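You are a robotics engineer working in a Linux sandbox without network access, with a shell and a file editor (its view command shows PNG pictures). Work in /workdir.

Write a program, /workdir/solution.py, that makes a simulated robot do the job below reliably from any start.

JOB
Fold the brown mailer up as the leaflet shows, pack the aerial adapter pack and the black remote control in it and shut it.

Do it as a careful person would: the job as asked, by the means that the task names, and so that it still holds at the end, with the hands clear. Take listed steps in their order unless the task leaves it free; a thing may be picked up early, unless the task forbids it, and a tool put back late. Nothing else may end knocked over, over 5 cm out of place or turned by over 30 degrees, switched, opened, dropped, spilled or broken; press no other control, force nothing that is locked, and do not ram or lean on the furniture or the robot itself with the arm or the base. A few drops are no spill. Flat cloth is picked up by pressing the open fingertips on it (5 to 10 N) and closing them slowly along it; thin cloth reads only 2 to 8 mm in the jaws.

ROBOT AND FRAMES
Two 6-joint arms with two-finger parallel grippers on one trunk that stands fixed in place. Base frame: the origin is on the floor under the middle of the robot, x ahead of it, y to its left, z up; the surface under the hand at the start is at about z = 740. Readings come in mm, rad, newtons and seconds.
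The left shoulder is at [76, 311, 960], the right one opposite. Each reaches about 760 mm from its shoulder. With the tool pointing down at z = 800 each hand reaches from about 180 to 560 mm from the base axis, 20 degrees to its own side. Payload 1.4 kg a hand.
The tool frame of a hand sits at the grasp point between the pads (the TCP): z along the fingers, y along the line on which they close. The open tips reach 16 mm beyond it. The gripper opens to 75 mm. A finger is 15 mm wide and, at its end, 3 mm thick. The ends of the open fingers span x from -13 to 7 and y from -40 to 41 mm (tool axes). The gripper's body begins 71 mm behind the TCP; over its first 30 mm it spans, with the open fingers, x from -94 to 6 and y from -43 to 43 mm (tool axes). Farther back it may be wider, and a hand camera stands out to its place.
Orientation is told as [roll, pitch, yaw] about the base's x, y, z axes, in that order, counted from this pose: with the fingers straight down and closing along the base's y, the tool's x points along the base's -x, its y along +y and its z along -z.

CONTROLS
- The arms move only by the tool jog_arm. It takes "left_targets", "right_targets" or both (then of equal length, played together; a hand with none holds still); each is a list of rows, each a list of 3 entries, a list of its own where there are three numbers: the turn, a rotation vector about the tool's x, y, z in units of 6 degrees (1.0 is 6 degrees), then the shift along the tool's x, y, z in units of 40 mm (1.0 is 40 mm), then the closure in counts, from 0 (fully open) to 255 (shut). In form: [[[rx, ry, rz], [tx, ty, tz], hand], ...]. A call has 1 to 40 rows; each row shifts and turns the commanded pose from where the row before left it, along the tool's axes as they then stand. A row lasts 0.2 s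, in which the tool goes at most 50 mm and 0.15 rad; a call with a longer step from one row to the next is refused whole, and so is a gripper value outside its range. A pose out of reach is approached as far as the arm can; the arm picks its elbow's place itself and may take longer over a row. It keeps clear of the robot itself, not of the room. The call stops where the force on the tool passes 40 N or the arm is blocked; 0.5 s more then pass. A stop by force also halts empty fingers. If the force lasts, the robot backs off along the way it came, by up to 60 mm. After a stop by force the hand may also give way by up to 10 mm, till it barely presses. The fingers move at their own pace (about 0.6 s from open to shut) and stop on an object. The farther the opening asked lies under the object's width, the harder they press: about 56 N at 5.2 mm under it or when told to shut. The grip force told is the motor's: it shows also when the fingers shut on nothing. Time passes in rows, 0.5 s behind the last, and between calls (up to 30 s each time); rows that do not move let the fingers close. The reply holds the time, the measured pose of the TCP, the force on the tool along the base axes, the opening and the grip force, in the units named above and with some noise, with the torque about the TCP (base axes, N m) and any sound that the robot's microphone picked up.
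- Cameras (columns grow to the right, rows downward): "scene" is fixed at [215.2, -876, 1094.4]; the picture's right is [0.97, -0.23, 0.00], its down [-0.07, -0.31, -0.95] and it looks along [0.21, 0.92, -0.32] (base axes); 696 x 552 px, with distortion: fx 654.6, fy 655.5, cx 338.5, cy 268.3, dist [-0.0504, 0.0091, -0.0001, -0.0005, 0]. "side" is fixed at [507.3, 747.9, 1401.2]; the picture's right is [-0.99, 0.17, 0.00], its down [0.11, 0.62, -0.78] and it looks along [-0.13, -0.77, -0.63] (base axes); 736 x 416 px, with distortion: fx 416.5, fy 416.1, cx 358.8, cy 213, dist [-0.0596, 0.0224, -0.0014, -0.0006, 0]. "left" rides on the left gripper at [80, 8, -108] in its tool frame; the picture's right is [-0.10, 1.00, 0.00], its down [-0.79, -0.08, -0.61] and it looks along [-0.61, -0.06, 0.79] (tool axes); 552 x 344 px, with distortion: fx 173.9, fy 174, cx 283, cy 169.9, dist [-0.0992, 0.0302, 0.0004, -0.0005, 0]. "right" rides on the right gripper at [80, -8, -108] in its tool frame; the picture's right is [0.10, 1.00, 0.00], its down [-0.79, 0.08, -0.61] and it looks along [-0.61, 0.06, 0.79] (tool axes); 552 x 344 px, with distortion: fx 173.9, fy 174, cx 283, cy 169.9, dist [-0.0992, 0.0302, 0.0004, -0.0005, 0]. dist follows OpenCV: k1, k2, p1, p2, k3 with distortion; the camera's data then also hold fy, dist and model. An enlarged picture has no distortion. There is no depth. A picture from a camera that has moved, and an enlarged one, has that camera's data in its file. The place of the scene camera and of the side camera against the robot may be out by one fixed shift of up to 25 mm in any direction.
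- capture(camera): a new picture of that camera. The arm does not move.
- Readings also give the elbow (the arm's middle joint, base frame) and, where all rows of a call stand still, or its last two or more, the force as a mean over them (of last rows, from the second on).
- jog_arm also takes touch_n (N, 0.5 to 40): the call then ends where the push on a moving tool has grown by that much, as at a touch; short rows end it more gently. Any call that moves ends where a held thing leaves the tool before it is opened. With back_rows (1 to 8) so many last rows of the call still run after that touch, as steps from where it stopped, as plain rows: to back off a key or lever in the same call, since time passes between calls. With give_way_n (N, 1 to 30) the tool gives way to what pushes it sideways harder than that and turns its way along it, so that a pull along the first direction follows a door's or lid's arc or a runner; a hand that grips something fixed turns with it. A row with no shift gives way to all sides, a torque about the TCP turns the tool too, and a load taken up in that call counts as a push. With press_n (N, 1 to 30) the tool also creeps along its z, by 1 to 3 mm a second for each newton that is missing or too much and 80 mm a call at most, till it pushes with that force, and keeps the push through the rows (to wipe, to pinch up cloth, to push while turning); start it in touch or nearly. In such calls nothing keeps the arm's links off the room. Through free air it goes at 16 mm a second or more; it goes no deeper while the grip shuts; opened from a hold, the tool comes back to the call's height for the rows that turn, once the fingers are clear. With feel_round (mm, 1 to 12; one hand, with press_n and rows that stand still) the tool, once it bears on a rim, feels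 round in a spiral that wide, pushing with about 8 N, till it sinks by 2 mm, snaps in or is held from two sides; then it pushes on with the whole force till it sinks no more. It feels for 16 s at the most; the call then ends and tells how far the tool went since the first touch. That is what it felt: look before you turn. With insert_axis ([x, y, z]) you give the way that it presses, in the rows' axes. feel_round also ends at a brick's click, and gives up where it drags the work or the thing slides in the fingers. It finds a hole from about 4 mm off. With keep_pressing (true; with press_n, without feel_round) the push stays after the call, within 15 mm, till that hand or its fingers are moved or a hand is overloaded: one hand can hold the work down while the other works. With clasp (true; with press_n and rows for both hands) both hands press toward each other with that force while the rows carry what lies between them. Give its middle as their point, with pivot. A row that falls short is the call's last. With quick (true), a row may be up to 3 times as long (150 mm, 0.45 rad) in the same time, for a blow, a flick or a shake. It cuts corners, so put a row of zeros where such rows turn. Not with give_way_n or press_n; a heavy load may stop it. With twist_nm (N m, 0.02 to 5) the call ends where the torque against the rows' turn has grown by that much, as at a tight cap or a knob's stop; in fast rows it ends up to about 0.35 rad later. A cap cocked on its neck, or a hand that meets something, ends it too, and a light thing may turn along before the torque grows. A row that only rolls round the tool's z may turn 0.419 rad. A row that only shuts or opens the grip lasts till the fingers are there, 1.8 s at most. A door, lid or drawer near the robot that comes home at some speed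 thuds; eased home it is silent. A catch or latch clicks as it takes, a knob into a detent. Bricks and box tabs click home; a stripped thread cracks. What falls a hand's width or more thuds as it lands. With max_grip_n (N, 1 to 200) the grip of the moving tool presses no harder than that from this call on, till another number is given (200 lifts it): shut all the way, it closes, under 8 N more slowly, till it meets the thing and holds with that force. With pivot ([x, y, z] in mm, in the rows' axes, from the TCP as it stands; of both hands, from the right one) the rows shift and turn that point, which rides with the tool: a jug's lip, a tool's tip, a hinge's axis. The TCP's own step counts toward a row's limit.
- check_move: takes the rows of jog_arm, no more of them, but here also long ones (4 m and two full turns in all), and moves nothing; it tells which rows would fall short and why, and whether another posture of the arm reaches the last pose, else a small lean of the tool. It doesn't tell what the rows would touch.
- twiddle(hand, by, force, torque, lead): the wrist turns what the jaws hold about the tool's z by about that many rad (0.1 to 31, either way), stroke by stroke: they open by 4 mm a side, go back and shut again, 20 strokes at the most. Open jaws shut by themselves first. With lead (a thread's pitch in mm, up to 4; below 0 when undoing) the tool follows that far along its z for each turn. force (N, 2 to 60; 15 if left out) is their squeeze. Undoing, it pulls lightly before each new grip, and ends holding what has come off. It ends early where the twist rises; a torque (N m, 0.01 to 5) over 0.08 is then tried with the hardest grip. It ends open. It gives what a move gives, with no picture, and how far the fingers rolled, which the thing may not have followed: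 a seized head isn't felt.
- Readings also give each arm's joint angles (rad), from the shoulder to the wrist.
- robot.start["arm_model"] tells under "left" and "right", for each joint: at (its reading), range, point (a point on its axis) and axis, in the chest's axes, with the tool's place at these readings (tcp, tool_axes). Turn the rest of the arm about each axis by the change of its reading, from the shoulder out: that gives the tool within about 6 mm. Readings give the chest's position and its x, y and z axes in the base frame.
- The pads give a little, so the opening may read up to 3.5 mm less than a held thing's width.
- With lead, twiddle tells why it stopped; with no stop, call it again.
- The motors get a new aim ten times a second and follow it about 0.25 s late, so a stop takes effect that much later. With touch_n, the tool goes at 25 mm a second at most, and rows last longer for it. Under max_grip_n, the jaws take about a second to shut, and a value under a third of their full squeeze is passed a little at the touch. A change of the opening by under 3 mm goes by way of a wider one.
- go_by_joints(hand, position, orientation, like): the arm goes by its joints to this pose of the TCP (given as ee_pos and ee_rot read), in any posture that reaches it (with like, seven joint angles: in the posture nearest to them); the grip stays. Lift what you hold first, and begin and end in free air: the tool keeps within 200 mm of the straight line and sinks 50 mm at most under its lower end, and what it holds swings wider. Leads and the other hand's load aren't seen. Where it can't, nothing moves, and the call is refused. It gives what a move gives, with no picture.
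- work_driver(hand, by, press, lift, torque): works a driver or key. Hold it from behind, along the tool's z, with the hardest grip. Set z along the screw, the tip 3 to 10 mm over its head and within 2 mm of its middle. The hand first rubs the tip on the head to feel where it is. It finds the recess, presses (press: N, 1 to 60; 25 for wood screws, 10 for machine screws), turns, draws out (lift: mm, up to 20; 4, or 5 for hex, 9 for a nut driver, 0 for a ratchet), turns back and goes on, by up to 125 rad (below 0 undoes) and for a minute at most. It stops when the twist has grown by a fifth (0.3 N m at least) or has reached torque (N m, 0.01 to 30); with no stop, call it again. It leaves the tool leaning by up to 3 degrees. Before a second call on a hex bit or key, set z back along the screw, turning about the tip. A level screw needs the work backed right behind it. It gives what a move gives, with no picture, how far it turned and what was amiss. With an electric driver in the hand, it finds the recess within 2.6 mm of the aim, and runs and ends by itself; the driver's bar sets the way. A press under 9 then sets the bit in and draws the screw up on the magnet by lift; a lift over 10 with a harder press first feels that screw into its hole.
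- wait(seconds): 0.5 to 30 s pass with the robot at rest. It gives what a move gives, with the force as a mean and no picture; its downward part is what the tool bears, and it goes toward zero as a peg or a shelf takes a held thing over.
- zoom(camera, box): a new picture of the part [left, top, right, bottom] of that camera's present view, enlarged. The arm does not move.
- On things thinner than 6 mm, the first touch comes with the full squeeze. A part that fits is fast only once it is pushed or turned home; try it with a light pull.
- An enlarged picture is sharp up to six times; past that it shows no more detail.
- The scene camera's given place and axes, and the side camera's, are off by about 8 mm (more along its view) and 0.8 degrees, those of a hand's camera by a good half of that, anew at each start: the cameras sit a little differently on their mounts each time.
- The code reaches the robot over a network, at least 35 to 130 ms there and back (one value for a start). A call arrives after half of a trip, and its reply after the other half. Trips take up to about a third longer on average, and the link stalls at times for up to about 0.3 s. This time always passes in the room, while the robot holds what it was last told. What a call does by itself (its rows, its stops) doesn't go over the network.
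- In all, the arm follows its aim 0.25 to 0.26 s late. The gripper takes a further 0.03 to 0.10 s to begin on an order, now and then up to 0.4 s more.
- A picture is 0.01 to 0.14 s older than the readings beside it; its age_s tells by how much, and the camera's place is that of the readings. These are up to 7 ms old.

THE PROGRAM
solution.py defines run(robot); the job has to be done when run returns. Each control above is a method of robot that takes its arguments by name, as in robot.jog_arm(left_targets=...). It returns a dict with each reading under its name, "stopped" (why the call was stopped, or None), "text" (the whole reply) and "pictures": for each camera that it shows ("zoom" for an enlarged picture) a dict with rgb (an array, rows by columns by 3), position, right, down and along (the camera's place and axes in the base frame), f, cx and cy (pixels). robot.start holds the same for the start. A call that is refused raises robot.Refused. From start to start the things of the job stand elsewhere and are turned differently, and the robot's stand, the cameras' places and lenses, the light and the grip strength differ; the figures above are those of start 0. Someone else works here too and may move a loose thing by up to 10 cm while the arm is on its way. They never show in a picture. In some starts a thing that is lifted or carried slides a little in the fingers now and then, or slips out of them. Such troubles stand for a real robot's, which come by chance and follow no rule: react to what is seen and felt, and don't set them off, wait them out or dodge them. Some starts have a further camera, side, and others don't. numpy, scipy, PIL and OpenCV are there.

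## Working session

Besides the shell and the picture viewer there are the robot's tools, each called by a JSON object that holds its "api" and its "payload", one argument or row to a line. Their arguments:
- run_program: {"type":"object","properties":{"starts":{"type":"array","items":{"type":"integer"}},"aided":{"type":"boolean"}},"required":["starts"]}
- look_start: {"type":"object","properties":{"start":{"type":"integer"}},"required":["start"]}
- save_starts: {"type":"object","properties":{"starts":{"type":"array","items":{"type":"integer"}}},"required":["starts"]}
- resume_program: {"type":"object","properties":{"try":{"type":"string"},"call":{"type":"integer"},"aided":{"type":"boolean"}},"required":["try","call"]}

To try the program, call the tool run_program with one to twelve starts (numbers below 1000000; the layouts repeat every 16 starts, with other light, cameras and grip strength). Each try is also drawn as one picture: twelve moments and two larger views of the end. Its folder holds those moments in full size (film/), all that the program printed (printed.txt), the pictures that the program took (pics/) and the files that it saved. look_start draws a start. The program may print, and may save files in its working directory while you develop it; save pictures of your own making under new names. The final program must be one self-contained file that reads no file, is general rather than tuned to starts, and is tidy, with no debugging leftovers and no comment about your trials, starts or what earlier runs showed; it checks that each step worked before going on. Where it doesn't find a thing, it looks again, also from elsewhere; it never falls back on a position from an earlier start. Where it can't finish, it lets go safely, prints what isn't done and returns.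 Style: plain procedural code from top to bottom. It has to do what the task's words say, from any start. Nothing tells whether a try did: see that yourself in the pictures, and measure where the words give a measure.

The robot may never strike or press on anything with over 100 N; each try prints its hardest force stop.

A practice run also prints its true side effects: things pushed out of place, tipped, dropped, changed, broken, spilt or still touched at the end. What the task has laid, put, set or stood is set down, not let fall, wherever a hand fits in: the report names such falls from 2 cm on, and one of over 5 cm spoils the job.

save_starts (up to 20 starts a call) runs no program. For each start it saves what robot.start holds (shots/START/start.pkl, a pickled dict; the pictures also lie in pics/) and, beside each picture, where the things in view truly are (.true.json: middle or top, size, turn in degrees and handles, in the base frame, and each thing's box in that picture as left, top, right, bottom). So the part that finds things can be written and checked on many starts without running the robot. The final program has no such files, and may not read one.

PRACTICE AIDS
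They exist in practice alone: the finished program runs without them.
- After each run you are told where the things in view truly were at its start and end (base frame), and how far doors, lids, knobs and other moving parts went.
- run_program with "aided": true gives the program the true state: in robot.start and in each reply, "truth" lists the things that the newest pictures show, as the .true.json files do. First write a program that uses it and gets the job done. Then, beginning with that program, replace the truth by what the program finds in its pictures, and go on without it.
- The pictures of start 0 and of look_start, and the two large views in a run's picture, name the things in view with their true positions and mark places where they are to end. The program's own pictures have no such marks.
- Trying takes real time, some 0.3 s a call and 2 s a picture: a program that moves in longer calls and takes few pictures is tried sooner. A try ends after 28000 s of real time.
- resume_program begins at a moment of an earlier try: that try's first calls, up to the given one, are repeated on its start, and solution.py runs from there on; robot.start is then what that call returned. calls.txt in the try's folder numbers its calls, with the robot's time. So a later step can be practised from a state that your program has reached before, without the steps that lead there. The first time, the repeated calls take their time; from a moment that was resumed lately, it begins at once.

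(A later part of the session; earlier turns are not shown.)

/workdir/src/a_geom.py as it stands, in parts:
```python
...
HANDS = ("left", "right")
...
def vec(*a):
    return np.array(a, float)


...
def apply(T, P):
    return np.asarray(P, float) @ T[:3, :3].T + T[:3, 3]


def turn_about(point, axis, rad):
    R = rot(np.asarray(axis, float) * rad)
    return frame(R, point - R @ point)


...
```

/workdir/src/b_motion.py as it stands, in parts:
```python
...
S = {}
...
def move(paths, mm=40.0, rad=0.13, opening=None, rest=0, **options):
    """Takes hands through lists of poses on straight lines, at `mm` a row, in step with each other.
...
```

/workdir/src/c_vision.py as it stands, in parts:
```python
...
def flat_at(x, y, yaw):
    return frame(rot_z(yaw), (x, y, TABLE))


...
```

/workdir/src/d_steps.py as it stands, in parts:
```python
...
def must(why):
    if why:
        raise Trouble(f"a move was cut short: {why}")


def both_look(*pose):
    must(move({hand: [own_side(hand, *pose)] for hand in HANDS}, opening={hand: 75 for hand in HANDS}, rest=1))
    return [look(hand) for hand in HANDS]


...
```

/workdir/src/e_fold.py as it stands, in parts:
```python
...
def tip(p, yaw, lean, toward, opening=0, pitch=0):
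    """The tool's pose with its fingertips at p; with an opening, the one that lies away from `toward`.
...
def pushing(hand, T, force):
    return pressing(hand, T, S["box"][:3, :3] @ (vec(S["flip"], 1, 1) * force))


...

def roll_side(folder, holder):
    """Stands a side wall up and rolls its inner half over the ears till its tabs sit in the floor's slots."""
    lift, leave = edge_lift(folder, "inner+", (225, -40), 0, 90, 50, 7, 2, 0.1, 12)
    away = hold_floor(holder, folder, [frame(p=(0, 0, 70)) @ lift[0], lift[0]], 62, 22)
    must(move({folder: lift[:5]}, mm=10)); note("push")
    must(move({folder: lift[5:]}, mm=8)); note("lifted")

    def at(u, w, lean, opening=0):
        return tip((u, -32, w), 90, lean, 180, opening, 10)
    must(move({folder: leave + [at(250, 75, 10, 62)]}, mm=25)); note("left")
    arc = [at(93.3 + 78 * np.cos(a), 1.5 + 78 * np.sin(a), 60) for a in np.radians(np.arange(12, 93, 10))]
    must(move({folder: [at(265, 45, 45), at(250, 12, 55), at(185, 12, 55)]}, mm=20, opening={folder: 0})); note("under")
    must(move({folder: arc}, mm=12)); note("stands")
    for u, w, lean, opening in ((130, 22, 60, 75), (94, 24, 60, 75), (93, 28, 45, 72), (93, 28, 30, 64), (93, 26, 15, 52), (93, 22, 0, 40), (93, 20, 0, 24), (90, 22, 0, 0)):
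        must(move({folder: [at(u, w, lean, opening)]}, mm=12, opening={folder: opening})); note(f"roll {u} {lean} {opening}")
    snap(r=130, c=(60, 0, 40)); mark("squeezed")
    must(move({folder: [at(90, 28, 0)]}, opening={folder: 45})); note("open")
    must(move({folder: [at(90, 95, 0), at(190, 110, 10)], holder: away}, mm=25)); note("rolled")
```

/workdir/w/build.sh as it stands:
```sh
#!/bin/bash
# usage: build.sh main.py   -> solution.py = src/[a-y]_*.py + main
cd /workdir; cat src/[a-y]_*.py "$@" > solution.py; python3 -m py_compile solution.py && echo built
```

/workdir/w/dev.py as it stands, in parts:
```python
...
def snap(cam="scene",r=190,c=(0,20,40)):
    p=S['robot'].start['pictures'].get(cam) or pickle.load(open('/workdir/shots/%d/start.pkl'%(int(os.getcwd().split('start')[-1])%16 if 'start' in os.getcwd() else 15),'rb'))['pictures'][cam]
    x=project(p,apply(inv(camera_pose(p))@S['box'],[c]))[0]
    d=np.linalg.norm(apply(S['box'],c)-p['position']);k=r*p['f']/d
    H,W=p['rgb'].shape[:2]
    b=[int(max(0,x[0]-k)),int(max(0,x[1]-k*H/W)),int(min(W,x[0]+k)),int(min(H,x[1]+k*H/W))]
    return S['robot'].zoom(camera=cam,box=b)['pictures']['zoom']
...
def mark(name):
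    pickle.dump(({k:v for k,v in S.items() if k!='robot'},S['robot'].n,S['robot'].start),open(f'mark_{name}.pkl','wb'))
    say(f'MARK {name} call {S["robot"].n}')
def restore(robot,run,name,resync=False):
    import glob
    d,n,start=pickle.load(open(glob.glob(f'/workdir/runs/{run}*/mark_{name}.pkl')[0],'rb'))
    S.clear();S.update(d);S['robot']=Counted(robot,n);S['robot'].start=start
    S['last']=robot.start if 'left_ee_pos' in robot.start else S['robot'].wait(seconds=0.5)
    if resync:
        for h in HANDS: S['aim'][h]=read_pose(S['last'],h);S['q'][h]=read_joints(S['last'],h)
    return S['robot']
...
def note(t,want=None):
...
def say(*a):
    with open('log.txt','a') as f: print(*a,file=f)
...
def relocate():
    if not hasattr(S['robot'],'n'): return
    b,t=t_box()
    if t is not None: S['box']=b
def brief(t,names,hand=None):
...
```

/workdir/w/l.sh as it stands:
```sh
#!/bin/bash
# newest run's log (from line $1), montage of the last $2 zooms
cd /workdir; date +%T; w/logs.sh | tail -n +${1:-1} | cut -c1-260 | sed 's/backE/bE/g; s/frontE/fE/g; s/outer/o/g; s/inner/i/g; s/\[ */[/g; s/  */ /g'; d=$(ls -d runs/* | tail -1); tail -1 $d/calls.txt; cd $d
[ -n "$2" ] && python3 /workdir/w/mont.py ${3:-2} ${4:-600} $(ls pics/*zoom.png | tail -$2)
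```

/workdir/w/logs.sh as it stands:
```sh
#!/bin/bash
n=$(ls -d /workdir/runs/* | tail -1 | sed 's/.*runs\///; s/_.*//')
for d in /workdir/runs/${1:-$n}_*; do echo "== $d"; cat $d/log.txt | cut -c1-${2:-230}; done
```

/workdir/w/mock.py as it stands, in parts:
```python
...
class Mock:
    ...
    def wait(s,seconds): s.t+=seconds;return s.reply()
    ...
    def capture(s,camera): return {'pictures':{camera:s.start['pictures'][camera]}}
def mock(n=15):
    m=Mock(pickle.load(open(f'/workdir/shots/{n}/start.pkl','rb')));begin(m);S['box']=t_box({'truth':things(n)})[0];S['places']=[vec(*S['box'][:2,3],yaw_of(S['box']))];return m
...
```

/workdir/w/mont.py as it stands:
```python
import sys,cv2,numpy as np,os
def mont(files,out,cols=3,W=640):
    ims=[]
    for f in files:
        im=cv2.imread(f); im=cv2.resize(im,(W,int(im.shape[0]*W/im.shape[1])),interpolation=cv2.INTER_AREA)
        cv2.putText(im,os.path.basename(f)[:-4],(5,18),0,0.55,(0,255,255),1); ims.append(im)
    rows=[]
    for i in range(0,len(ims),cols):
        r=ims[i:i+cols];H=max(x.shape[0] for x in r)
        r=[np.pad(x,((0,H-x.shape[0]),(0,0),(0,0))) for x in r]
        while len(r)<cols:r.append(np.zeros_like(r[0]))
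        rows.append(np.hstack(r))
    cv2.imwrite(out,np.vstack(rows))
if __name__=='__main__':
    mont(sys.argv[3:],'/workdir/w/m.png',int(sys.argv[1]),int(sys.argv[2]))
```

{"api": "resume_program", "payload": {
  "try": "049_start15",
  "call": 109,
  "aided": true
}}

```text
start 15: the program ran to its end; ended at 311 s after 20 calls; force stops 0; side effects: none; picture: runs/050_start15/film.png
truly, at the start (base frame, mm): brown mailer middle [297.0, -20.0, 741.0], turned -88.0 degrees; aerial adapter pack middle [283.0, -416.0, 750.0], turned 65.0 degrees; brown mailer inside top [301.0, -20.0, 743.0], turned -88.0 degrees; black remote control middle [354.0, 287.0, 749.0], turned -84.0 degrees; brown mailer right inner wall middle [306.0, -214.0, 741.0], turned to 0.0 degrees (shut 90.0, open 0.0); brown mailer right wall top middle [304.0, -179.0, 741.0], turned to 0.0 degrees (shut 90.0, open 0.0); brown mailer right outer wall middle [303.0, -145.0, 741.0], turned to -0.0 degrees (shut 90.0, open 0.0); brown mailer left outer wall middle [292.0, 105.0, 741.0], turned to -0.0 degrees (shut 90.0, open 0.0); brown mailer left wall top middle [290.0, 140.0, 741.0], turned to 0.0 degrees (shut 90.0, open 0.0); brown mailer right back ear middle [389.0, -131.0, 741.0], turned to 0.0 degrees (shut 90.0, open 0.0); brown mailer left back ear middle [379.0, 99.0, 741.0], turned to 0.0 degrees (shut 90.0, open 0.0); brown mailer left inner wall middle [289.0, 174.0, 741.0], turned to 0.0 degrees (shut 90.0, open 0.0); brown mailer right front ear middle [216.0, -138.0, 741.0], turned to -0.0 degrees (shut 90.0, open 0.0); brown mailer left front ear middle [206.0, 91.0, 741.0], turned to -0.0 degrees (shut 90.0, open 0.0); brown mailer back wall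 middle [385.0, -16.0, 741.0], turned to -0.0 degrees (shut 90.0, open 0.0); brown mailer left lid wing middle [467.0, 93.0, 741.0], turned to 0.0 degrees (shut 90.0, open 0.0)
truly, at the end (base frame, mm): brown mailer middle [391.0, -4.0, 741.0], turned -89.0 degrees; aerial adapter pack middle [283.0, -416.0, 750.0], turned 65.0 degrees; brown mailer inside top [395.0, -4.0, 743.0], turned -89.0 degrees; black remote control middle [354.0, 287.0, 749.0], turned -84.0 degrees; brown mailer right inner wall middle [394.0, -198.0, 742.0], turned to 1.6 degrees (shut 90.0, open 0.0); brown mailer right lid wing middle [463.0, -108.0, 859.0], turned to 0.1 degrees (shut 90.0, open 0.0); brown mailer right wall top middle [393.0, -164.0, 742.0], turned to -1.5 degrees (shut 90.0, open 0.0); brown mailer right front ear middle [360.0, -94.0, 773.0], turned to 91.0 degrees (shut 90.0, open 0.0); brown mailer right outer wall middle [393.0, -129.0, 742.0], turned to 0.1 degrees (shut 90.0, open 0.0); brown mailer left inner wall middle [389.0, 190.0, 742.0], turned to -0.0 degrees (shut 90.0, open 0.0); brown mailer left lid wing middle [456.0, 102.0, 859.0], turned to 11.8 degrees (shut 90.0, open 0.0); brown mailer right back ear middle [429.0, -92.0, 775.0], turned to 93.2 degrees (shut 90.0, open 0.0); brown mailer left wall top middle [389.0, 156.0, 742.0], turned to -0.0 degrees (shut 90.0, open 0.0); brown mailer left front ear middle [357.0, 84.0, 773.0], turned to 92.7 degrees (shut 90.0, open 0.0); brown mailer left outer wall middle [390.0, 121.0, 742.0], turned to 0.1 degrees (shut 90.0, open 0.0); brown mailer left back ear middle [427.0, 85.0, 775.0], turned to 92.0 degrees (shut 90.0, open 0.0)
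truly, parts that move: brown mailer right inner wall turns from 90 (shut) to 0 (open) degrees: 0 at the start, 0 to 1.6 on the way, 1.6 at the end; brown mailer right wall top turns from 90 (shut) to 0 (open) degrees: 0 at the start, -1.6 to 0 on the way, -1.5 at the end; brown mailer right outer wall turns from 90 (shut) to 0 (open) degrees: -0 at the start, -0 to 0.3 on the way, 0.1 at the end; brown mailer left outer wall turns from 90 (shut) to 0 (open) degrees: -0 at the start, -0 to 1 on the way, 0.1 at the end; brown mailer left wall top turns from 90 (shut) to 0 (open) degrees: 0 at the start, 0 to 0 on the way, -0 at the end; brown mailer right back ear turns from 90 (shut) to 0 (open) degrees: 0 at the start, -29.6 to 172 on the way, 93.2 at the end; brown mailer left back ear turns from 90 (shut) to 0 (open) degrees: 0 at the start, -29.6 to 172 on the way, 92 at the end; brown mailer left inner wall turns from 90 (shut) to 0 (open) degrees: 0 at the start, 0 to 0 on the way, -0 at the end
```

```bash
cd /workdir && w/l.sh 1 3
```

```text
00:07:09
== /workdir/runs/050_start15
held t=280 L[-41 -31 1]F[0 1 26]w0 R[206 -34 28]F[0 0 1]w62 off5,1,0,z0,t0 back=81 bE+=93 bE-=92 front=92 fE+=93 fE-=93 lid=5
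push t=283 R[196 -36 3]F[6 3 2]w62 off5,1,0,z0,t0 
lifted t=286 R[134 -30 53]F[1 -1 -1]w62 off5,1,0,z0,t0 i+=2 top+=-2
left t=287 R[218 -30 80]F[0 1 -2]w62 off5,1,0,z0,t0 wing-=12
under t=290 R[184 -30 14]F[1 0 -1]w0 off5,1,0,z0,t0 
stands t=294 R[89 -30 82]F[0 0 0]w0 off5,1,0,z0,t0 
roll 130 60 75 t=296 R[109 -29 57]F[-1 2 1]w75 off5,1,0,z0,t0 
roll 94 60 75 t=297 R[75 -28 61]F[1 1 0]w75 off5,1,0,z0,t0 
roll 93 45 72 t=298 R[67 -30 55]F[1 3 -2]w72 off5,1,0,z0,t0 
roll 93 30 64 t=300 R[65 -30 47]F[0 2 -1]w64 off5,1,0,z0,t0 front=89
roll 93 15 52 t=301 R[67 -29 37]F[2 0 0]w52 off5,1,0,z0,t0 
roll 93 0 40 t=302 R[73 -29 26]F[1 -1 0]w40 off5,1,0,z0,t0 front=87
roll 93 0 24 t=304 R[79 -28 24]F[-1 0 0]w24 off5,1,0,z0,t0 fE+=100
roll 90 0 0 t=304 R[92 -29 24]F[1 0 0]w2 off5,-0,0,z0,t0 fE+=91
MARK squeezed call 94
open t=306 R[92 -30 29]F[0 0 -1]w46 off5,-0,0,z0,t0 
rolled t=310 L[-191 -43 125]F[1 2 -1]w0 R[190 -31 111]F[1 1 1]w46 off5,-0,0,z0,t0 
MARK end call 98
129 310.7 s zoom
```

View /workdir/w/m.png

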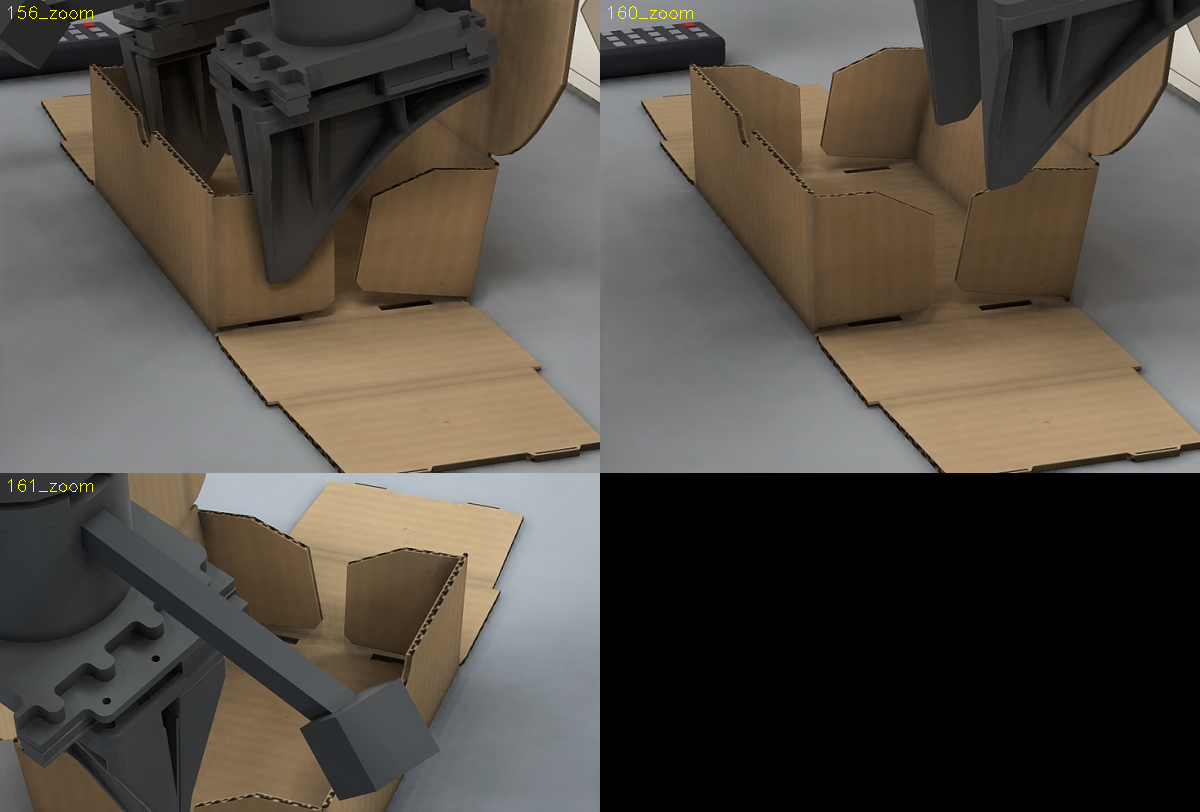

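```bash
cd /workdir && python3 - <<'E'
s=open('src/e_fold.py').read()
i=s.index('def roll_side')
s=s[:i]+'''def roll_side(folder, holder):
    """Stands a side wall up and rolls its inner half over the ears till its tabs sit in the floor's slots."""
    def tilted(a, up=0):
        return tip(apply(turn_about(vec(-93, 0, 0), vec(0, -1, 0), np.radians(a)), (-45, -56.5, 30 + up)), 0, 22 + a, 0)

    def at(u, w, lean, opening=0):
        return tip((u, -30, w), 90, lean, 180, opening, 10)
    must(move({holder: [tip((-120, -80, 130), 0, 22, 0), tip((-65, -58, 90), 0, 22, 0)], folder: [at(255, 60, 45), at(255, 25, 55)]},
              opening={holder: 45, folder: 0}))
    must(move({holder: [tilted(0)]}, mm=20))
    must(move({holder: [tilted(0)]}, opening={holder: 0})); note("pinch")
    must(move({holder: [tilted(7, 3)]}, rad=0.05)); note("tilted")
    must(move({folder: [at(250, 12, 55), at(185, 12, 55)]}, mm=20)); note("under")
    must(move({holder: [tilted(0), pushing(holder, tilted(0), (0, 0, -14))]}, mm=15, rad=0.05)); note("down")
    arc = [at(93.3 + 78 * np.cos(a), 1.5 + 78 * np.sin(a), 60) for a in np.radians(np.arange(12, 93, 10))]
    must(move({folder: arc}, mm=12)); note("stands")
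    for u, w, lean, opening in ((130, 22, 60, 75), (94, 24, 60, 75), (93, 28, 45, 72), (93, 28, 30, 64), (93, 26, 15, 52), (93, 22, 0, 40), (93, 20, 0, 24), (90, 22, 0, 0)):
        must(move({folder: [at(u, w, lean, opening)]}, mm=12, opening={folder: opening})); note(f"roll {u} {lean} {opening}")
    snap(r=130, c=(60, 0, 40)); mark("squeezed")
    must(move({folder: [at(90, 28, 0)]}, opening={folder: 45})); note("open")
    must(move({folder: [at(90, 95, 0), at(190, 110, 10)]}, mm=25)); note("rolled")
    must(move({holder: [tilted(0)]}, mm=15))
    must(move({holder: [tilted(0)]}, opening={holder: 45}))
    must(move({holder: [tip((-65, -58, 90), 0, 22, 0), tip((-190, -60, 130), 0, 22, 0)]}, mm=25)); note("let go")
'''
open('src/e_fold.py','w').write(s)
E
cat > w/e15.py <<'E'
def main(robot):
    robot=restore(robot,'049','ears');S['flip']=1
    L,R=HANDS
    robot.capture(camera='side');S['last']=robot.wait(seconds=0.5);relocate()
    roll_side(R,L);snap(r=130,c=(60,0,40));snap('side',r=130,c=(60,0,40))
E
w/build.sh w/dev.py w/e15.py; cat w/t14.py; cat w/mock.py
```

```text
built
exec(open('/workdir/w/col.py').read());exec(open('/workdir/w/mock.py').read())
FF=False
m=mock();S['box']=flat_at(390,0,-90);S['flip']=1;L,R=HANDS
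both_look(340,220,880);m.worst={};m.near={}
S['angles']={'back':80,'front':80,**{a+' ear'+b:-30 for a in('front','back') for b in '+-'}}
fold_ears(R,L,False);S['flip']=-1;fold_ears(L,R,True);S['flip']=1
roll_side(R,L)
# offline dry run: kinematics + clearance to panels (S['angles']).  usage: exec after col.py
from scipy.spatial import cKDTree
PGRID={}
for n_,(_,_,_,poly_) in PANELS.items():
    P_=np.array(poly_);g_=np.stack(np.meshgrid(np.arange(P_[:,0].min(),P_[:,0].max(),5),np.arange(P_[:,1].min(),P_[:,1].max(),5)),-1).reshape(-1,2)
    g_=np.vstack([g_[in_polygon(poly_,g_)],outline_points(poly_,4)[0]]);PGRID[n_]=np.c_[g_,np.full(len(g_),1.5)]
TREES={}
def ptree():
    a=S.get('angles',{});k=tuple(sorted(a.items()))
    if k not in TREES:
        F=panel_frames(a);TREES[k]=(cKDTree(np.vstack([apply(F[n],g) for n,g in PGRID.items()])),np.concatenate([[n]*len(g) for n,g in PGRID.items()]))
    return TREES[k]
real_pressing=pressing;FF=True
def pressing(hand,T,f): return real_pressing(hand,T,f) if FF else T
class Mock:
    class Refused(Exception): pass
    def __init__(s,start):
        s.start=start;s.r=dict(start);s.t=0;s.rows=0
        s.ch={h:arm_chain(start,h) for h in HANDS};s.T={h:read_pose(start,h) for h in HANDS};s.q={h:read_joints(start,h) for h in HANDS};s.w={h:75. for h in HANDS}
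        s.pts={};s.worst={};s.trace=[];s.hold={};s.near={}
    def parts(s,h):
        w=round(s.w[h]/5)*5
        if w not in s.pts:
            P=hand_parts(w);P['fin']=np.vstack([P.pop('f+'),P.pop('f-')]);P['tip']=P['fin'][P['fin'][:,2]>-15];P['fin']=P['fin'][P['fin'][:,2]<=-15]
            b=P['body'];P['body']=b[(np.abs(b[:,1])>42)|(b[:,0]<-93)|(b[:,0]>5)|(b[:,2]>-72)]
            st={'fin':7,'tip':3,'body':4,'cyl':3,'cam':4}
            s.pts[w]=(np.vstack([p[::st[k]] for k,p in P.items()]),np.concatenate([[k]*len(p[::st[k]]) for k,p in P.items()]))
        return s.pts[w]
    def P(s,h): return apply(s.T[h],s.parts(h)[0])
    def low(s,k,v):
        s.worst[k]=min(s.worst.get(k,1e9),round(float(v)))
    def jog_arm(s,left_targets=None,right_targets=None,**o):
        R={h:r for h,r in (('left',left_targets),('right',right_targets)) if r}
        n={len(r) for r in R.values()};assert len(n)==1 and max(n)<=40
        for i in range(max(n)):
            for h,r in R.items():
                rv,t,g=r[i];rv=np.radians(6)*np.array(rv);t=40*np.array(t)
                assert np.linalg.norm(t)<=50.01 and np.linalg.norm(rv)<=0.1501,(h,t,rv)
                s.T[h]=s.T[h]@frame(rot(rv),t);s.w[h]=max(s.hold.get(h,0),75*(1-g/255))
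                s.q[h],m=inverse(s.ch[h],s.T[h],s.q[h]);s.low('miss',-m)
                mar=np.degrees(np.minimum(s.q[h]-s.ch[h]['range'][:,0],s.ch[h]['range'][:,1]-s.q[h]));s.low(f'j{h[0]}{mar.argmin()+1}',mar.min())
                P=s.P(h);J=forward(s.ch[h],s.q[h])[1]
                s.low('minx',min(P[:,0].min(),J[3:5,0].min()))
                lf=np.abs(P[:,1])<230
                if lf.any(): s.low('-maxx',-(P[lf,0]-np.minimum(P[lf,2]-740,250)*.5).max())
                c=apply(s.T[h],(88,0,-120));s.low('cam',max(c[0]-180,c[2]-860));s.low('j5x',J[4,0])
                if not FF:
                    names=s.parts(h)[1];s.low('bodyz',P[(names!='tip'),2].min()-740)
                    tr,pn=ptree();iB=inv(S['box']);d,k=tr.query(apply(iB,P),distance_upper_bound=25)
                    A=np.vstack([np.linspace(J[i],J[i+1],8) for i in (2,3,4)]);da,ka=tr.query(apply(iB,A),distance_upper_bound=70)
                    for dd,kk,nn in ((d-1.5,k,names),(da-43,ka,np.array(['arm']*len(A)))):
                        for j in np.flatnonzero(dd<25):
                            key=f'{h[0]}.{nn[j]}/{pn[kk[j]]}';s.near[key]=min(s.near.get(key,99),round(dd[j]))
            if np.linalg.norm(s.T['left'][:3,3]-s.T['right'][:3,3])<400: s.low('gap',cKDTree(s.P('left')).query(s.P('right'))[0].min())
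            s.t+=.2;s.trace.append({h:(s.T[h].copy(),s.w[h]) for h in HANDS})
        s.t+=.6
        return s.reply()
    def wait(s,seconds): s.t+=seconds;return s.reply()
    def reply(s):
        r=dict(s.r,stopped=None,time_s=s.t,text='')
        for h in HANDS:
            r[h+'_ee_pos']=s.T[h][:3,3].copy();r[h+'_ee_rot']=Rotation.from_matrix(s.T[h][:3,:3]@DOWN).as_euler('xyz')
            q=np.zeros(7);q[JOINTS]=s.q[h];r[h+'_joint angles']=q;r[h+'_width']=s.w[h]
        return r
    def capture(s,camera): return {'pictures':{camera:s.start['pictures'][camera]}}
def mock(n=15):
    m=Mock(pickle.load(open(f'/workdir/shots/{n}/start.pkl','rb')));begin(m);S['box']=t_box({'truth':things(n)})[0];S['places']=[vec(*S['box'][:2,3],yaw_of(S['box']))];return m
QUIET=False;LIM=18
def note(t,want=None):
    m=S['robot']
    lim=dict(miss=0,cam=20,j5x=215,minx=160,bodyz=10,gap=45)
    o=[f'{k}={v}' for k,v in sorted(m.worst.items()) if v<lim.get(k,12 if k[0]=='j' else -560)]
    flat=('floor','outer','top','inner')
    o+=[f'{k}={v}' for k,v in sorted(m.near.items()) if v<(LIM if not('tip/' in k or 'fin/' in k) else 10) and not('tip/floor' in k)]
    if o and not QUIET: print('  ',t,f't={m.t:.0f}',*o)
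    m.worst={};m.near={}
def say(*a): print(*a)
def snap(*a,**k): pass
def mark(n): pass
def look(h): return None
def things(n):
    import json
    return [t for f in glob.glob(f'/workdir/shots/{n}/pics/*.true.json') for t in json.load(open(f))['things']]
```

```bash
cd /workdir && cat > w/t15.py <<'E'
exec(open('/workdir/w/col.py').read());exec(open('/workdir/w/mock.py').read())
FF=False
m=mock();S['box']=flat_at(390,0,-90);S['flip']=1;L,R=HANDS
both_look(340,220,880);m.worst={};m.near={}
S['angles']={'back':86,'front':88,**{a+' ear'+b:92 for a in('front','back') for b in '+-'}}
roll_side(R,L)
E
python3 w/t15.py
```

```text
   pinch t=7 l.fin/front=1 l.tip/front=0
   tilted t=9 l.fin/front=1 l.tip/front=0
   under t=10 r.tip/inner+=9
   down t=12 l.fin/front=1 l.tip/front=0
   roll 94 60 75 t=18 r.tip/front ear+=2
   roll 93 45 72 t=20 r.body/wing+=17 r.tip/front ear+=1
   roll 93 30 64 t=21 gap=42 r.body/wing+=16 r.tip/front ear+=0
   roll 93 15 52 t=22 gap=32 r.body/lid=17 r.body/wing+=16 r.tip/front ear+=0
   roll 93 0 40 t=23 gap=23 r.arm/tuck=15 r.body/lid=16 r.body/wing+=16 r.fin/front ear+=2 r.tip/back ear+=8 r.tip/front ear+=-1
   roll 93 0 24 t=24 gap=31 r.arm/tuck=14 r.body/lid=16 r.body/wing+=16 r.fin/front ear+=3 r.tip/back ear+=8 r.tip/front ear+=3
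   roll 90 0 0 t=25 gap=39 r.arm/tuck=14 r.body/lid=16 r.body/wing+=16 r.fin/front ear+=0 r.tip/back ear+=7 r.tip/front ear+=0
   open t=26 gap=38 r.arm/tuck=15 r.body/lid=17 r.body/wing+=17
   rolled t=28 gap=32 r.arm/tuck=17
   let go t=32 l.fin/front=1 l.tip/front=0
```

```bash
cd /workdir && sed -i 's/(-45, -56.5, 30 + up)), 0, 22 + a, 0)/(-52, -56.5, 35 + up)), 0, 28 + a, 0)/; s/tip((-120, -80, 130), 0, 22, 0), tip((-65, -58, 90), 0, 22, 0)/tip((-120, -80, 130), 0, 28, 0), tip((-65, -58, 90), 0, 28, 0)/; s/tip((-65, -58, 90), 0, 22, 0), tip((-190, -60, 130), 0, 22, 0)/tip((-65, -58, 90), 0, 28, 0), tip((-190, -60, 130), 0, 28, 0)/' src/e_fold.py && python3 w/t15.py | cut -c1-60 && w/build.sh w/dev.py w/e15.py
```

```text
   pinch t=7 l.fin/front=1 l.tip/front=0
   tilted t=8 l.fin/front=2 l.fin/front ear-=8 l.tip/front=0
   under t=10 r.tip/inner+=9
   down t=11 l.fin/front=1 l.tip/front=0
   roll 94 60 75 t=18 r.tip/front ear+=2
   roll 93 45 72 t=19 r.body/wing+=17 r.tip/front ear+=1
   roll 93 30 64 t=21 r.body/wing+=16 r.tip/front ear+=0
   roll 93 15 52 t=22 r.body/lid=17 r.body/wing+=16 r.tip/fr
   roll 93 0 40 t=23 gap=42 r.arm/tuck=15 r.body/lid=16 r.bo
   roll 93 0 24 t=24 r.arm/tuck=14 r.body/lid=16 r.body/wing
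   roll 90 0 0 t=25 r.arm/tuck=14 r.body/lid=16 r.body/wing+
   open t=25 r.arm/tuck=15 r.body/lid=17 r.body/wing+=17
   rolled t=28 r.arm/tuck=17
   let go t=32 l.fin/front=1 l.tip/front=0
built
```

{"api": "resume_program", "payload": {
  "try": "049_start15",
  "call": 109,
  "aided": true
}}

```text
start 15: the program ran to its end; ended at 312 s after 25 calls; force stops 0; side effects: none; picture: runs/051_start15/film.png
truly, at the start (base frame, mm): brown mailer middle [297.0, -20.0, 741.0], turned -88.0 degrees; aerial adapter pack middle [283.0, -416.0, 750.0], turned 65.0 degrees; brown mailer inside top [301.0, -20.0, 743.0], turned -88.0 degrees; black remote control middle [354.0, 287.0, 749.0], turned -84.0 degrees; brown mailer right inner wall middle [306.0, -214.0, 741.0], turned to 0.0 degrees (shut 90.0, open 0.0); brown mailer right wall top middle [304.0, -179.0, 741.0], turned to 0.0 degrees (shut 90.0, open 0.0); brown mailer right outer wall middle [303.0, -145.0, 741.0], turned to -0.0 degrees (shut 90.0, open 0.0); brown mailer left outer wall middle [292.0, 105.0, 741.0], turned to -0.0 degrees (shut 90.0, open 0.0); brown mailer left wall top middle [290.0, 140.0, 741.0], turned to 0.0 degrees (shut 90.0, open 0.0); brown mailer right back ear middle [389.0, -131.0, 741.0], turned to 0.0 degrees (shut 90.0, open 0.0); brown mailer left back ear middle [379.0, 99.0, 741.0], turned to 0.0 degrees (shut 90.0, open 0.0); brown mailer left inner wall middle [289.0, 174.0, 741.0], turned to 0.0 degrees (shut 90.0, open 0.0); brown mailer right front ear middle [216.0, -138.0, 741.0], turned to -0.0 degrees (shut 90.0, open 0.0); brown mailer left front ear middle [206.0, 91.0, 741.0], turned to -0.0 degrees (shut 90.0, open 0.0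); brown mailer back wall middle [385.0, -16.0, 741.0], turned to -0.0 degrees (shut 90.0, open 0.0); brown mailer left lid wing middle [467.0, 93.0, 741.0], turned to 0.0 degrees (shut 90.0, open 0.0)
truly, at the end (base frame, mm): brown mailer middle [396.0, -4.0, 741.0], turned -89.0 degrees; aerial adapter pack middle [283.0, -416.0, 750.0], turned 65.0 degrees; brown mailer inside top [400.0, -4.0, 743.0], turned -89.0 degrees; black remote control middle [354.0, 287.0, 749.0], turned -84.0 degrees; brown mailer right wall top middle [398.0, -137.0, 794.0], turned to 43.0 degrees (shut 90.0, open 0.0); brown mailer right inner wall middle [398.0, -109.0, 812.0], turned to 58.4 degrees (shut 90.0, open 0.0); brown mailer right outer wall middle [398.0, -118.0, 766.0], turned to 51.0 degrees (shut 90.0, open 0.0); brown mailer right lid wing middle [466.0, -108.0, 859.0], turned to 0.1 degrees (shut 90.0, open 0.0); brown mailer right front ear middle [365.0, -95.0, 772.0], turned to 89.4 degrees (shut 90.0, open 0.0); brown mailer right back ear middle [433.0, -95.0, 775.0], turned to 86.7 degrees (shut 90.0, open 0.0); brown mailer left inner wall middle [392.0, 190.0, 743.0], turned to 0.0 degrees (shut 90.0, open 0.0); brown mailer left lid wing middle [457.0, 102.0, 859.0], turned to 11.8 degrees (shut 90.0, open 0.0); brown mailer left front ear middle [362.0, 84.0, 772.0], turned to 92.5 degrees (shut 90.0, open 0.0); brown mailer left wall top middle [392.0, 156.0, 742.0], turned to 0.1 degrees (shut 90.0, open 0.0); brown mailer left outer wall middle [393.0, 121.0, 742.0], turned to 0.7 degrees (shut 90.0, open 0.0); brown mailer left back ear middle [430.0, 85.0, 775.0], turned to 91.9 degrees (shut 90.0, open 0.0)
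truly, parts that move: brown mailer right inner wall turns from 90 (shut) to 0 (open) degrees: 0 at the start, 0 to 112.6 on the way, 58.4 at the end; brown mailer right wall top turns from 90 (shut) to 0 (open) degrees: 0 at the start, 0 to 80.5 on the way, 43 at the end; brown mailer right outer wall turns from 90 (shut) to 0 (open) degrees: -0 at the start, -0 to 90.6 on the way, 51 at the end; brown mailer left outer wall turns from 90 (shut) to 0 (open) degrees: -0 at the start, -0 to 5.8 on the way, 0.7 at the end; brown mailer left wall top turns from 90 (shut) to 0 (open) degrees: 0 at the start, 0 to 0.1 on the way, 0.1 at the end; brown mailer right back ear turns from 90 (shut) to 0 (open) degrees: 0 at the start, 0 to 96 on the way, 86.7 at the end; brown mailer left back ear turns from 90 (shut) to 0 (open) degrees: 0 at the start, 0 to 92.1 on the way, 91.9 at the end; brown mailer left inner wall turns from 90 (shut) to 0 (open) degrees: 0 at the start, 0 to 0 on the way, 0 at the end
```

```bash
cd /workdir && w/l.sh 1 3
```

```text
00:14:39
== /workdir/runs/051_start15
pinch t=284 L[-52 -56 38]F[0 0 2]w2 R[255 -26 29]F[0 0 0]w0 off1,1,0,z1,t0 back=81 bE-=92 front=89 fE+=93 fE-=93 wing-=12
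tilted t=285 L[-57 -56 42]F[-1 0 1]w2 off0,1,-1,z10,t6 o-=6
under t=287 R[190 -23 14]F[5 1 -2]w0 off-2,2,0,z9,t5 bE+=93 i+=4 o+=5 top+=4
down t=289 L[-55 -59 36]F[-2 0 18]w2 off-1,2,0,z1,t0 i+=7 o+=13 o-=1 top+=8
stands t=293 R[92 -27 81]F[1 0 0]w0 off-3,2,0,z1,t0 i+=3 o+=87
roll 130 60 75 t=294 R[109 -26 61]F[-1 1 1]w75 off-3,2,0,z1,t0 
roll 94 60 75 t=296 R[77 -25 60]F[4 0 1]w75 off-3,2,0,z1,t0 fE+=97 i+=11 o+=91 top+=39
roll 93 45 72 t=297 R[68 -25 58]F[3 -3 2]w72 off-3,2,0,z1,t0 top+=60
roll 93 30 64 t=298 R[63 -24 51]F[1 0 2]w64 off-3,2,0,z1,t0 i+=19 top+=72
roll 93 15 52 t=299 R[65 -23 43]F[2 -1 3]w52 off-3,2,0,z1,t0 bE+=96 fE+=94 i+=32 top+=80
roll 93 0 40 t=300 R[70 -22 32]F[-1 1 1]w40 off-3,2,0,z1,t0 bE+=94 i+=59
roll 93 0 24 t=302 R[79 -23 28]F[1 0 2]w24 off-3,2,0,z1,t0 back=82 bE+=89 fE+=90 i+=83 o+=89 top+=78
roll 90 0 0 t=303 R[86 -22 29]F[0 1 3]w8 off-3,2,0,z1,t0 i+=113 top+=67
MARK squeezed call 96
open t=304 R[86 -23 31]F[-2 2 -1]w46 off-3,2,0,z1,t0 i+=90 top+=64
rolled t=306 R[189 -29 112]F[-1 2 0]w46 off-3,2,0,z1,t0 i+=58 o+=51 top+=43
let go t=312 L[-188 -61 130]F[-1 1 -1]w45 off0,4,0,z0,t0 bE+=87
MARK end call 103
134 312.2 s zoom
```

View /workdir/w/m.png

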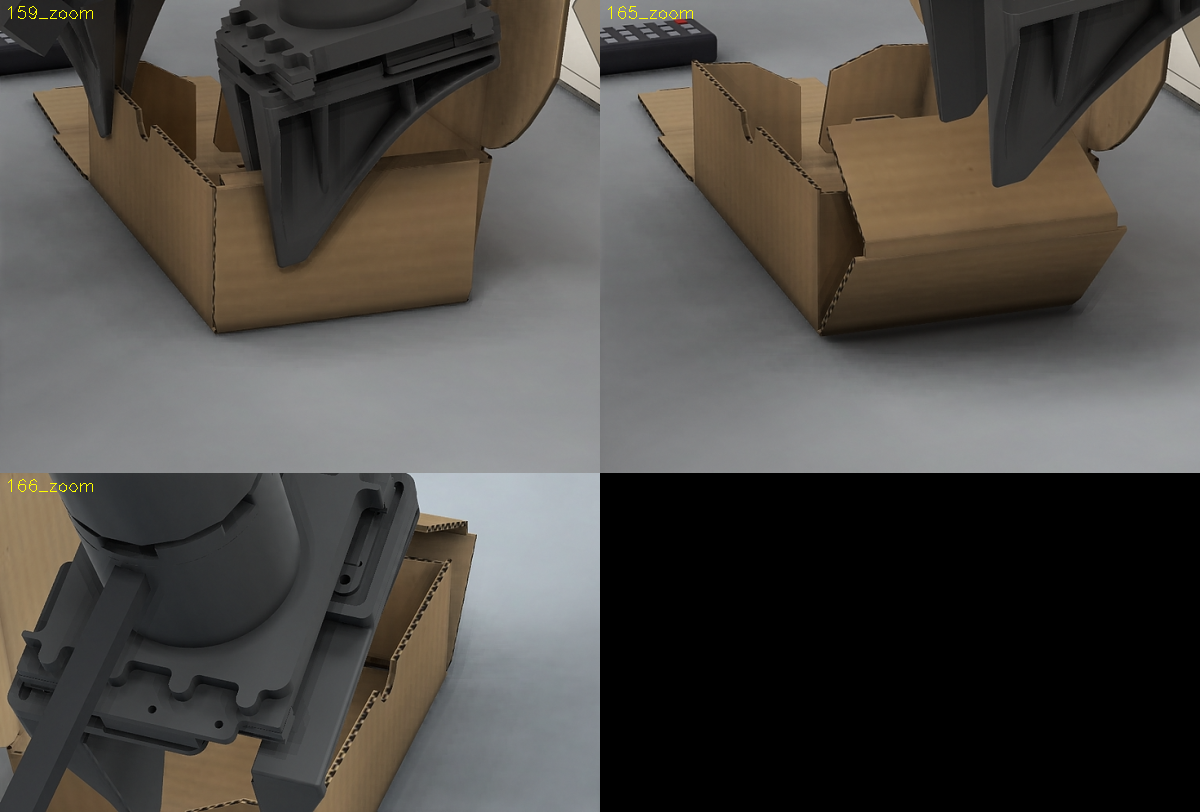

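```bash
cd /workdir && cat > w/e16.py <<'E'
def main(robot):
    robot=restore(robot,'051','squeezed');S['flip']=1
    L,R=HANDS;folder=R
    def at(u, w, lean, opening=0):
        return tip((u, -30, w), 90, lean, 180, opening, 10)
    def b(t): brief(t,['outer+','top+','inner+','back','front'],R)
    robot.capture(camera='side');S['last']=robot.wait(seconds=0.5);b('start')
    say([k for k in S['last'] if k not in('truth','pictures')])
    move({R:[at(90,34,0)]},opening={R:22});b('22')
    move({R:[at(90,34,0)]},opening={R:0},max_grip_n=10);b('light')
    for w in (26,18,10):
        move({R:[at(90,w,0)]},mm=6);b(f'w{w}')
    for f in (8,16,24):
        move({R:[pushing(R,at(90,10,0),(0,0,-f))]},mm=6);b(f'f{f}')
        if any(x in S['last']['text'].lower() for x in('click','sound','hear')): say(S['last']['text'][-300:])
    snap(r=130,c=(60,0,40))
    move({R:[at(90,25,0)]},opening={R:45},max_grip_n=200);b('open')
    move({R:[at(90,95,0),at(190,110,10)]},mm=25);b('left')
    snap(r=130,c=(60,0,40))
E
w/build.sh w/dev.py w/e16.py
```

```text
built
```

{"api": "resume_program", "payload": {
  "try": "051_start15",
  "call": 127,
  "aided": true
}}

```text
start 15: the program ran to its end; ended at 318 s after 14 calls; force stops 0; side effects: kit box front is still touched; picture: runs/052_start15/film.png
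truly, at the start (base frame, mm): brown mailer middle [297.0, -20.0, 741.0], turned -88.0 degrees; aerial adapter pack middle [283.0, -416.0, 750.0], turned 65.0 degrees; brown mailer inside top [301.0, -20.0, 743.0], turned -88.0 degrees; black remote control middle [354.0, 287.0, 749.0], turned -84.0 degrees; brown mailer right inner wall middle [306.0, -214.0, 741.0], turned to 0.0 degrees (shut 90.0, open 0.0); brown mailer right wall top middle [304.0, -179.0, 741.0], turned to 0.0 degrees (shut 90.0, open 0.0); brown mailer right outer wall middle [303.0, -145.0, 741.0], turned to -0.0 degrees (shut 90.0, open 0.0); brown mailer left outer wall middle [292.0, 105.0, 741.0], turned to -0.0 degrees (shut 90.0, open 0.0); brown mailer left wall top middle [290.0, 140.0, 741.0], turned to 0.0 degrees (shut 90.0, open 0.0); brown mailer right back ear middle [389.0, -131.0, 741.0], turned to 0.0 degrees (shut 90.0, open 0.0); brown mailer left back ear middle [379.0, 99.0, 741.0], turned to 0.0 degrees (shut 90.0, open 0.0); brown mailer left inner wall middle [289.0, 174.0, 741.0], turned to 0.0 degrees (shut 90.0, open 0.0); brown mailer right front ear middle [216.0, -138.0, 741.0], turned to -0.0 degrees (shut 90.0, open 0.0); brown mailer left front ear middle [206.0, 91.0, 741.0], turned to -0.0 degrees (shut 90.0, open 0.0); brown mailer back wall middle [385.0, -16.0, 741.0], turned to -0.0 degrees (shut 90.0, open 0.0); brown mailer left lid wing middle [467.0, 93.0, 741.0], turned to 0.0 degrees (shut 90.0, open 0.0)
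truly, at the end (base frame, mm): brown mailer middle [394.0, -3.0, 742.0], turned -89.0 degrees; aerial adapter pack middle [283.0, -416.0, 750.0], turned 65.0 degrees; brown mailer inside top [398.0, -3.0, 743.0], turned -89.0 degrees; black remote control middle [354.0, 287.0, 749.0], turned -84.0 degrees; brown mailer left front ear middle [360.0, 85.0, 772.0], turned to 92.6 degrees (shut 90.0, open 0.0); brown mailer front wall middle [337.0, -4.0, 773.0], turned to 88.7 degrees (shut 90.0, open 0.0); brown mailer left back ear middle [428.0, 87.0, 775.0], turned to 91.9 degrees (shut 90.0, open 0.0); brown mailer left outer wall middle [392.0, 122.0, 742.0], turned to 0.8 degrees (shut 90.0, open 0.0); brown mailer right wall top middle [396.0, -93.0, 805.0], turned to 76.5 degrees (shut 90.0, open 0.0); brown mailer left wall top middle [391.0, 157.0, 742.0], turned to 0.1 degrees (shut 90.0, open 0.0); brown mailer right lid wing middle [463.0, -107.0, 859.0], turned to 0.1 degrees (shut 90.0, open 0.0); brown mailer back wall middle [455.0, -2.0, 773.0], turned to 82.9 degrees (shut 90.0, open 0.0); brown mailer right front ear middle [364.0, -94.0, 772.0], turned to 89.5 degrees (shut 90.0, open 0.0); brown mailer right outer wall middle [396.0, -97.0, 773.0], turned to 89.7 degrees (shut 90.0, open 0.0); brown mailer right inner wall middle [396.0, -89.0, 775.0], turned to 102.7 degrees (shut 90.0, open 0.0); brown mailer left lid wing middle [454.0, 103.0, 860.0], turned to 11.8 degrees (shut 90.0, open 0.0)
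truly, parts that move: brown mailer right inner wall turns from 90 (shut) to 0 (open) degrees: 0 at the start, 0 to 112.7 on the way, 102.7 at the end; brown mailer right wall top turns from 90 (shut) to 0 (open) degrees: 0 at the start, 0 to 79.7 on the way, 76.5 at the end; brown mailer right outer wall turns from 90 (shut) to 0 (open) degrees: -0 at the start, -0 to 90.6 on the way, 89.7 at the end; brown mailer left outer wall turns from 90 (shut) to 0 (open) degrees: -0 at the start, -0 to 5.8 on the way, 0.8 at the end; brown mailer left wall top turns from 90 (shut) to 0 (open) degrees: 0 at the start, 0 to 0.1 on the way, 0.1 at the end; brown mailer right back ear turns from 90 (shut) to 0 (open) degrees: 0 at the start, 0 to 95.2 on the way, 89.7 at the end; brown mailer left back ear turns from 90 (shut) to 0 (open) degrees: 0 at the start, 0 to 92.1 on the way, 91.9 at the end; brown mailer left inner wall turns from 90 (shut) to 0 (open) degrees: 0 at the start, 0 to 0 on the way, -0 at the end
```

```bash
cd /workdir && w/l.sh 1 2
```

```text
00:18:42
== /workdir/runs/052_start15
start o+=90 top+=68 i+=112 back=82 front=89 R[87 -23 29]F[0 1 2]w8 off-1,2,0,t0
['stopped', 'text', 'time_s', 'left_ee_pos', 'left_ee_rot', 'left_wrist_force', 'left_mean force', 'left_wrist_torque', 'left_width', 'left_finger_force', 'left_joint angles', 'left_elbow', 'right_ee_pos', 'right_ee_rot', 'right_w
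22 o+=89 top+=64 i+=99 back=82 front=89 R[85 -24 35]F[0 0 -1]w23 off-1,2,0,t0
light o+=90 top+=67 i+=113 back=82 front=89 R[88 -24 37]F[0 0 -1]w9 off-1,2,0,t0
w26 o+=90 top+=67 i+=113 back=82 front=89 R[88 -24 36]F[0 -1 5]w9 off-1,2,0,t0
w18 o+=90 top+=67 i+=113 back=82 front=89 R[87 -24 35]F[0 -1 8]w9 off-1,2,0,t0
w10 o+=90 top+=67 i+=113 back=82 front=89 R[87 -25 35]F[2 -3 13]w9 off-1,2,0,t0
f8 o+=90 top+=70 i+=110 back=82 front=89 R[89 -23 23]F[1 -2 13]w9 off-1,2,0,t0
f16 o+=90 top+=76 i+=104 back=83 front=89 R[89 -24 8]F[-1 2 15]w9 off-1,2,0,t0
f24 o+=90 top+=80 i+=101 back=83 front=89 R[91 -25 2]F[-1 1 19]w9 off-1,2,0,t0
open o+=90 top+=77 i+=102 back=83 front=89 R[92 -32 24]F[1 -1 -2]w45 off-1,2,0,t0
left o+=90 top+=76 i+=103 back=83 front=89 R[188 -27 111]F[0 3 -1]w45 off-1,2,0,t0
MARK end call 110
141 317.7 s zoom
```

View /workdir/w/m.png

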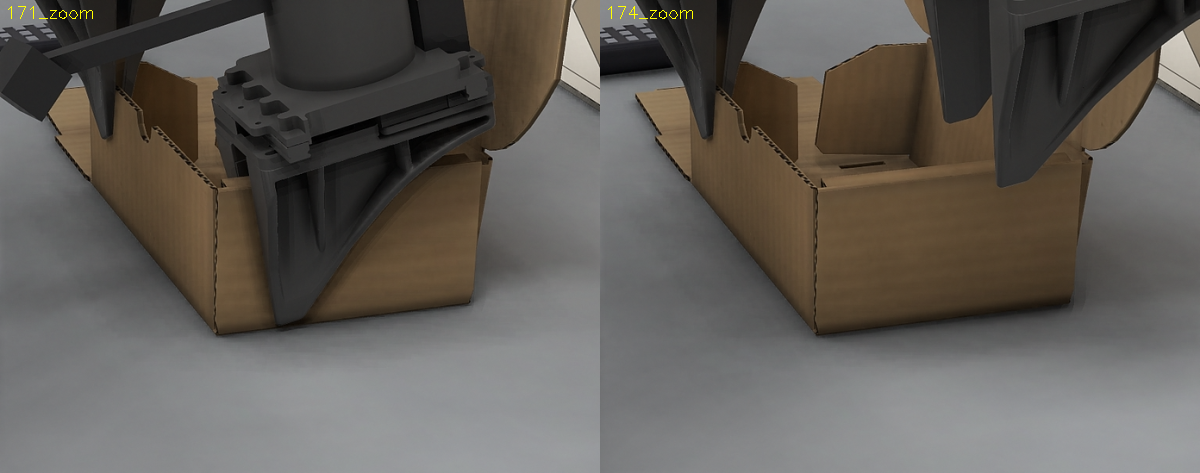

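```bash
cd /workdir && sed -n 2p runs/052_start15/log.txt | cut -c200-; ls runs/052_start15; grep -n -i "click\|sound" -r runs/052_start15/*.txt | head; cat w/l.sh
```

```text
_pos', 'right_ee_rot', 'right_wrist_force', 'right_mean force', 'right_wrist_torque', 'right_width', 'right_finger_force', 'right_joint angles', 'right_elbow', 'chest position', 'chest axes', 'stops so far']
calls.txt
film
film.png
log.txt
mark_end.pkl
pics
printed.txt
solution.py
#!/bin/bash
# newest run's log (from line $1), montage of the last $2 zooms
cd /workdir; date +%T; w/logs.sh | tail -n +${1:-1} | cut -c1-260 | sed 's/backE/bE/g; s/frontE/fE/g; s/outer/o/g; s/inner/i/g; s/\[ */[/g; s/  */ /g'; d=$(ls -d runs/* | tail -1); tail -1 $d/calls.txt; cd $d
[ -n "$2" ] && python3 /workdir/w/mont.py ${3:-2} ${4:-600} $(ls pics/*zoom.png | tail -$2)
```

```bash
cd /workdir && cat > w/e16.py <<'E'
def main(robot):
    robot=restore(robot,'052','end');S['flip']=1
    L,R=HANDS;folder=R
    def at(u, w, lean, opening=0):
        return tip((u, -15, w), 90, lean, 180, opening, 18)
    def b(t):
        brief(t,['outer+','top+','inner+','back','front'],R)
        say('   ',[k for k in S['last'] if not k.startswith(('left','right','chest')) and k not in('truth','pictures','stopped','text','time_s','stops so far')])
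    robot.capture(camera='side');S['last']=robot.wait(seconds=0.5);b('start');relocate()
    move({R:[at(89,90,0)]},opening={R:0});b('above')
    move({R:[at(89,70,0)]},mm=10);b('70')
    for f in (4,8,16,24,30):
        move({R:[pushing(R,at(89,67,0),(0,0,-f))]},mm=6);b(f'f{f}')
    snap(r=130,c=(60,0,40))
    move({R:[at(89,67,0),at(90,95,0),at(190,110,10)]},mm=25);b('left')
    snap(r=130,c=(60,0,40))
E
w/build.sh w/dev.py w/e16.py
```

```text
built
```

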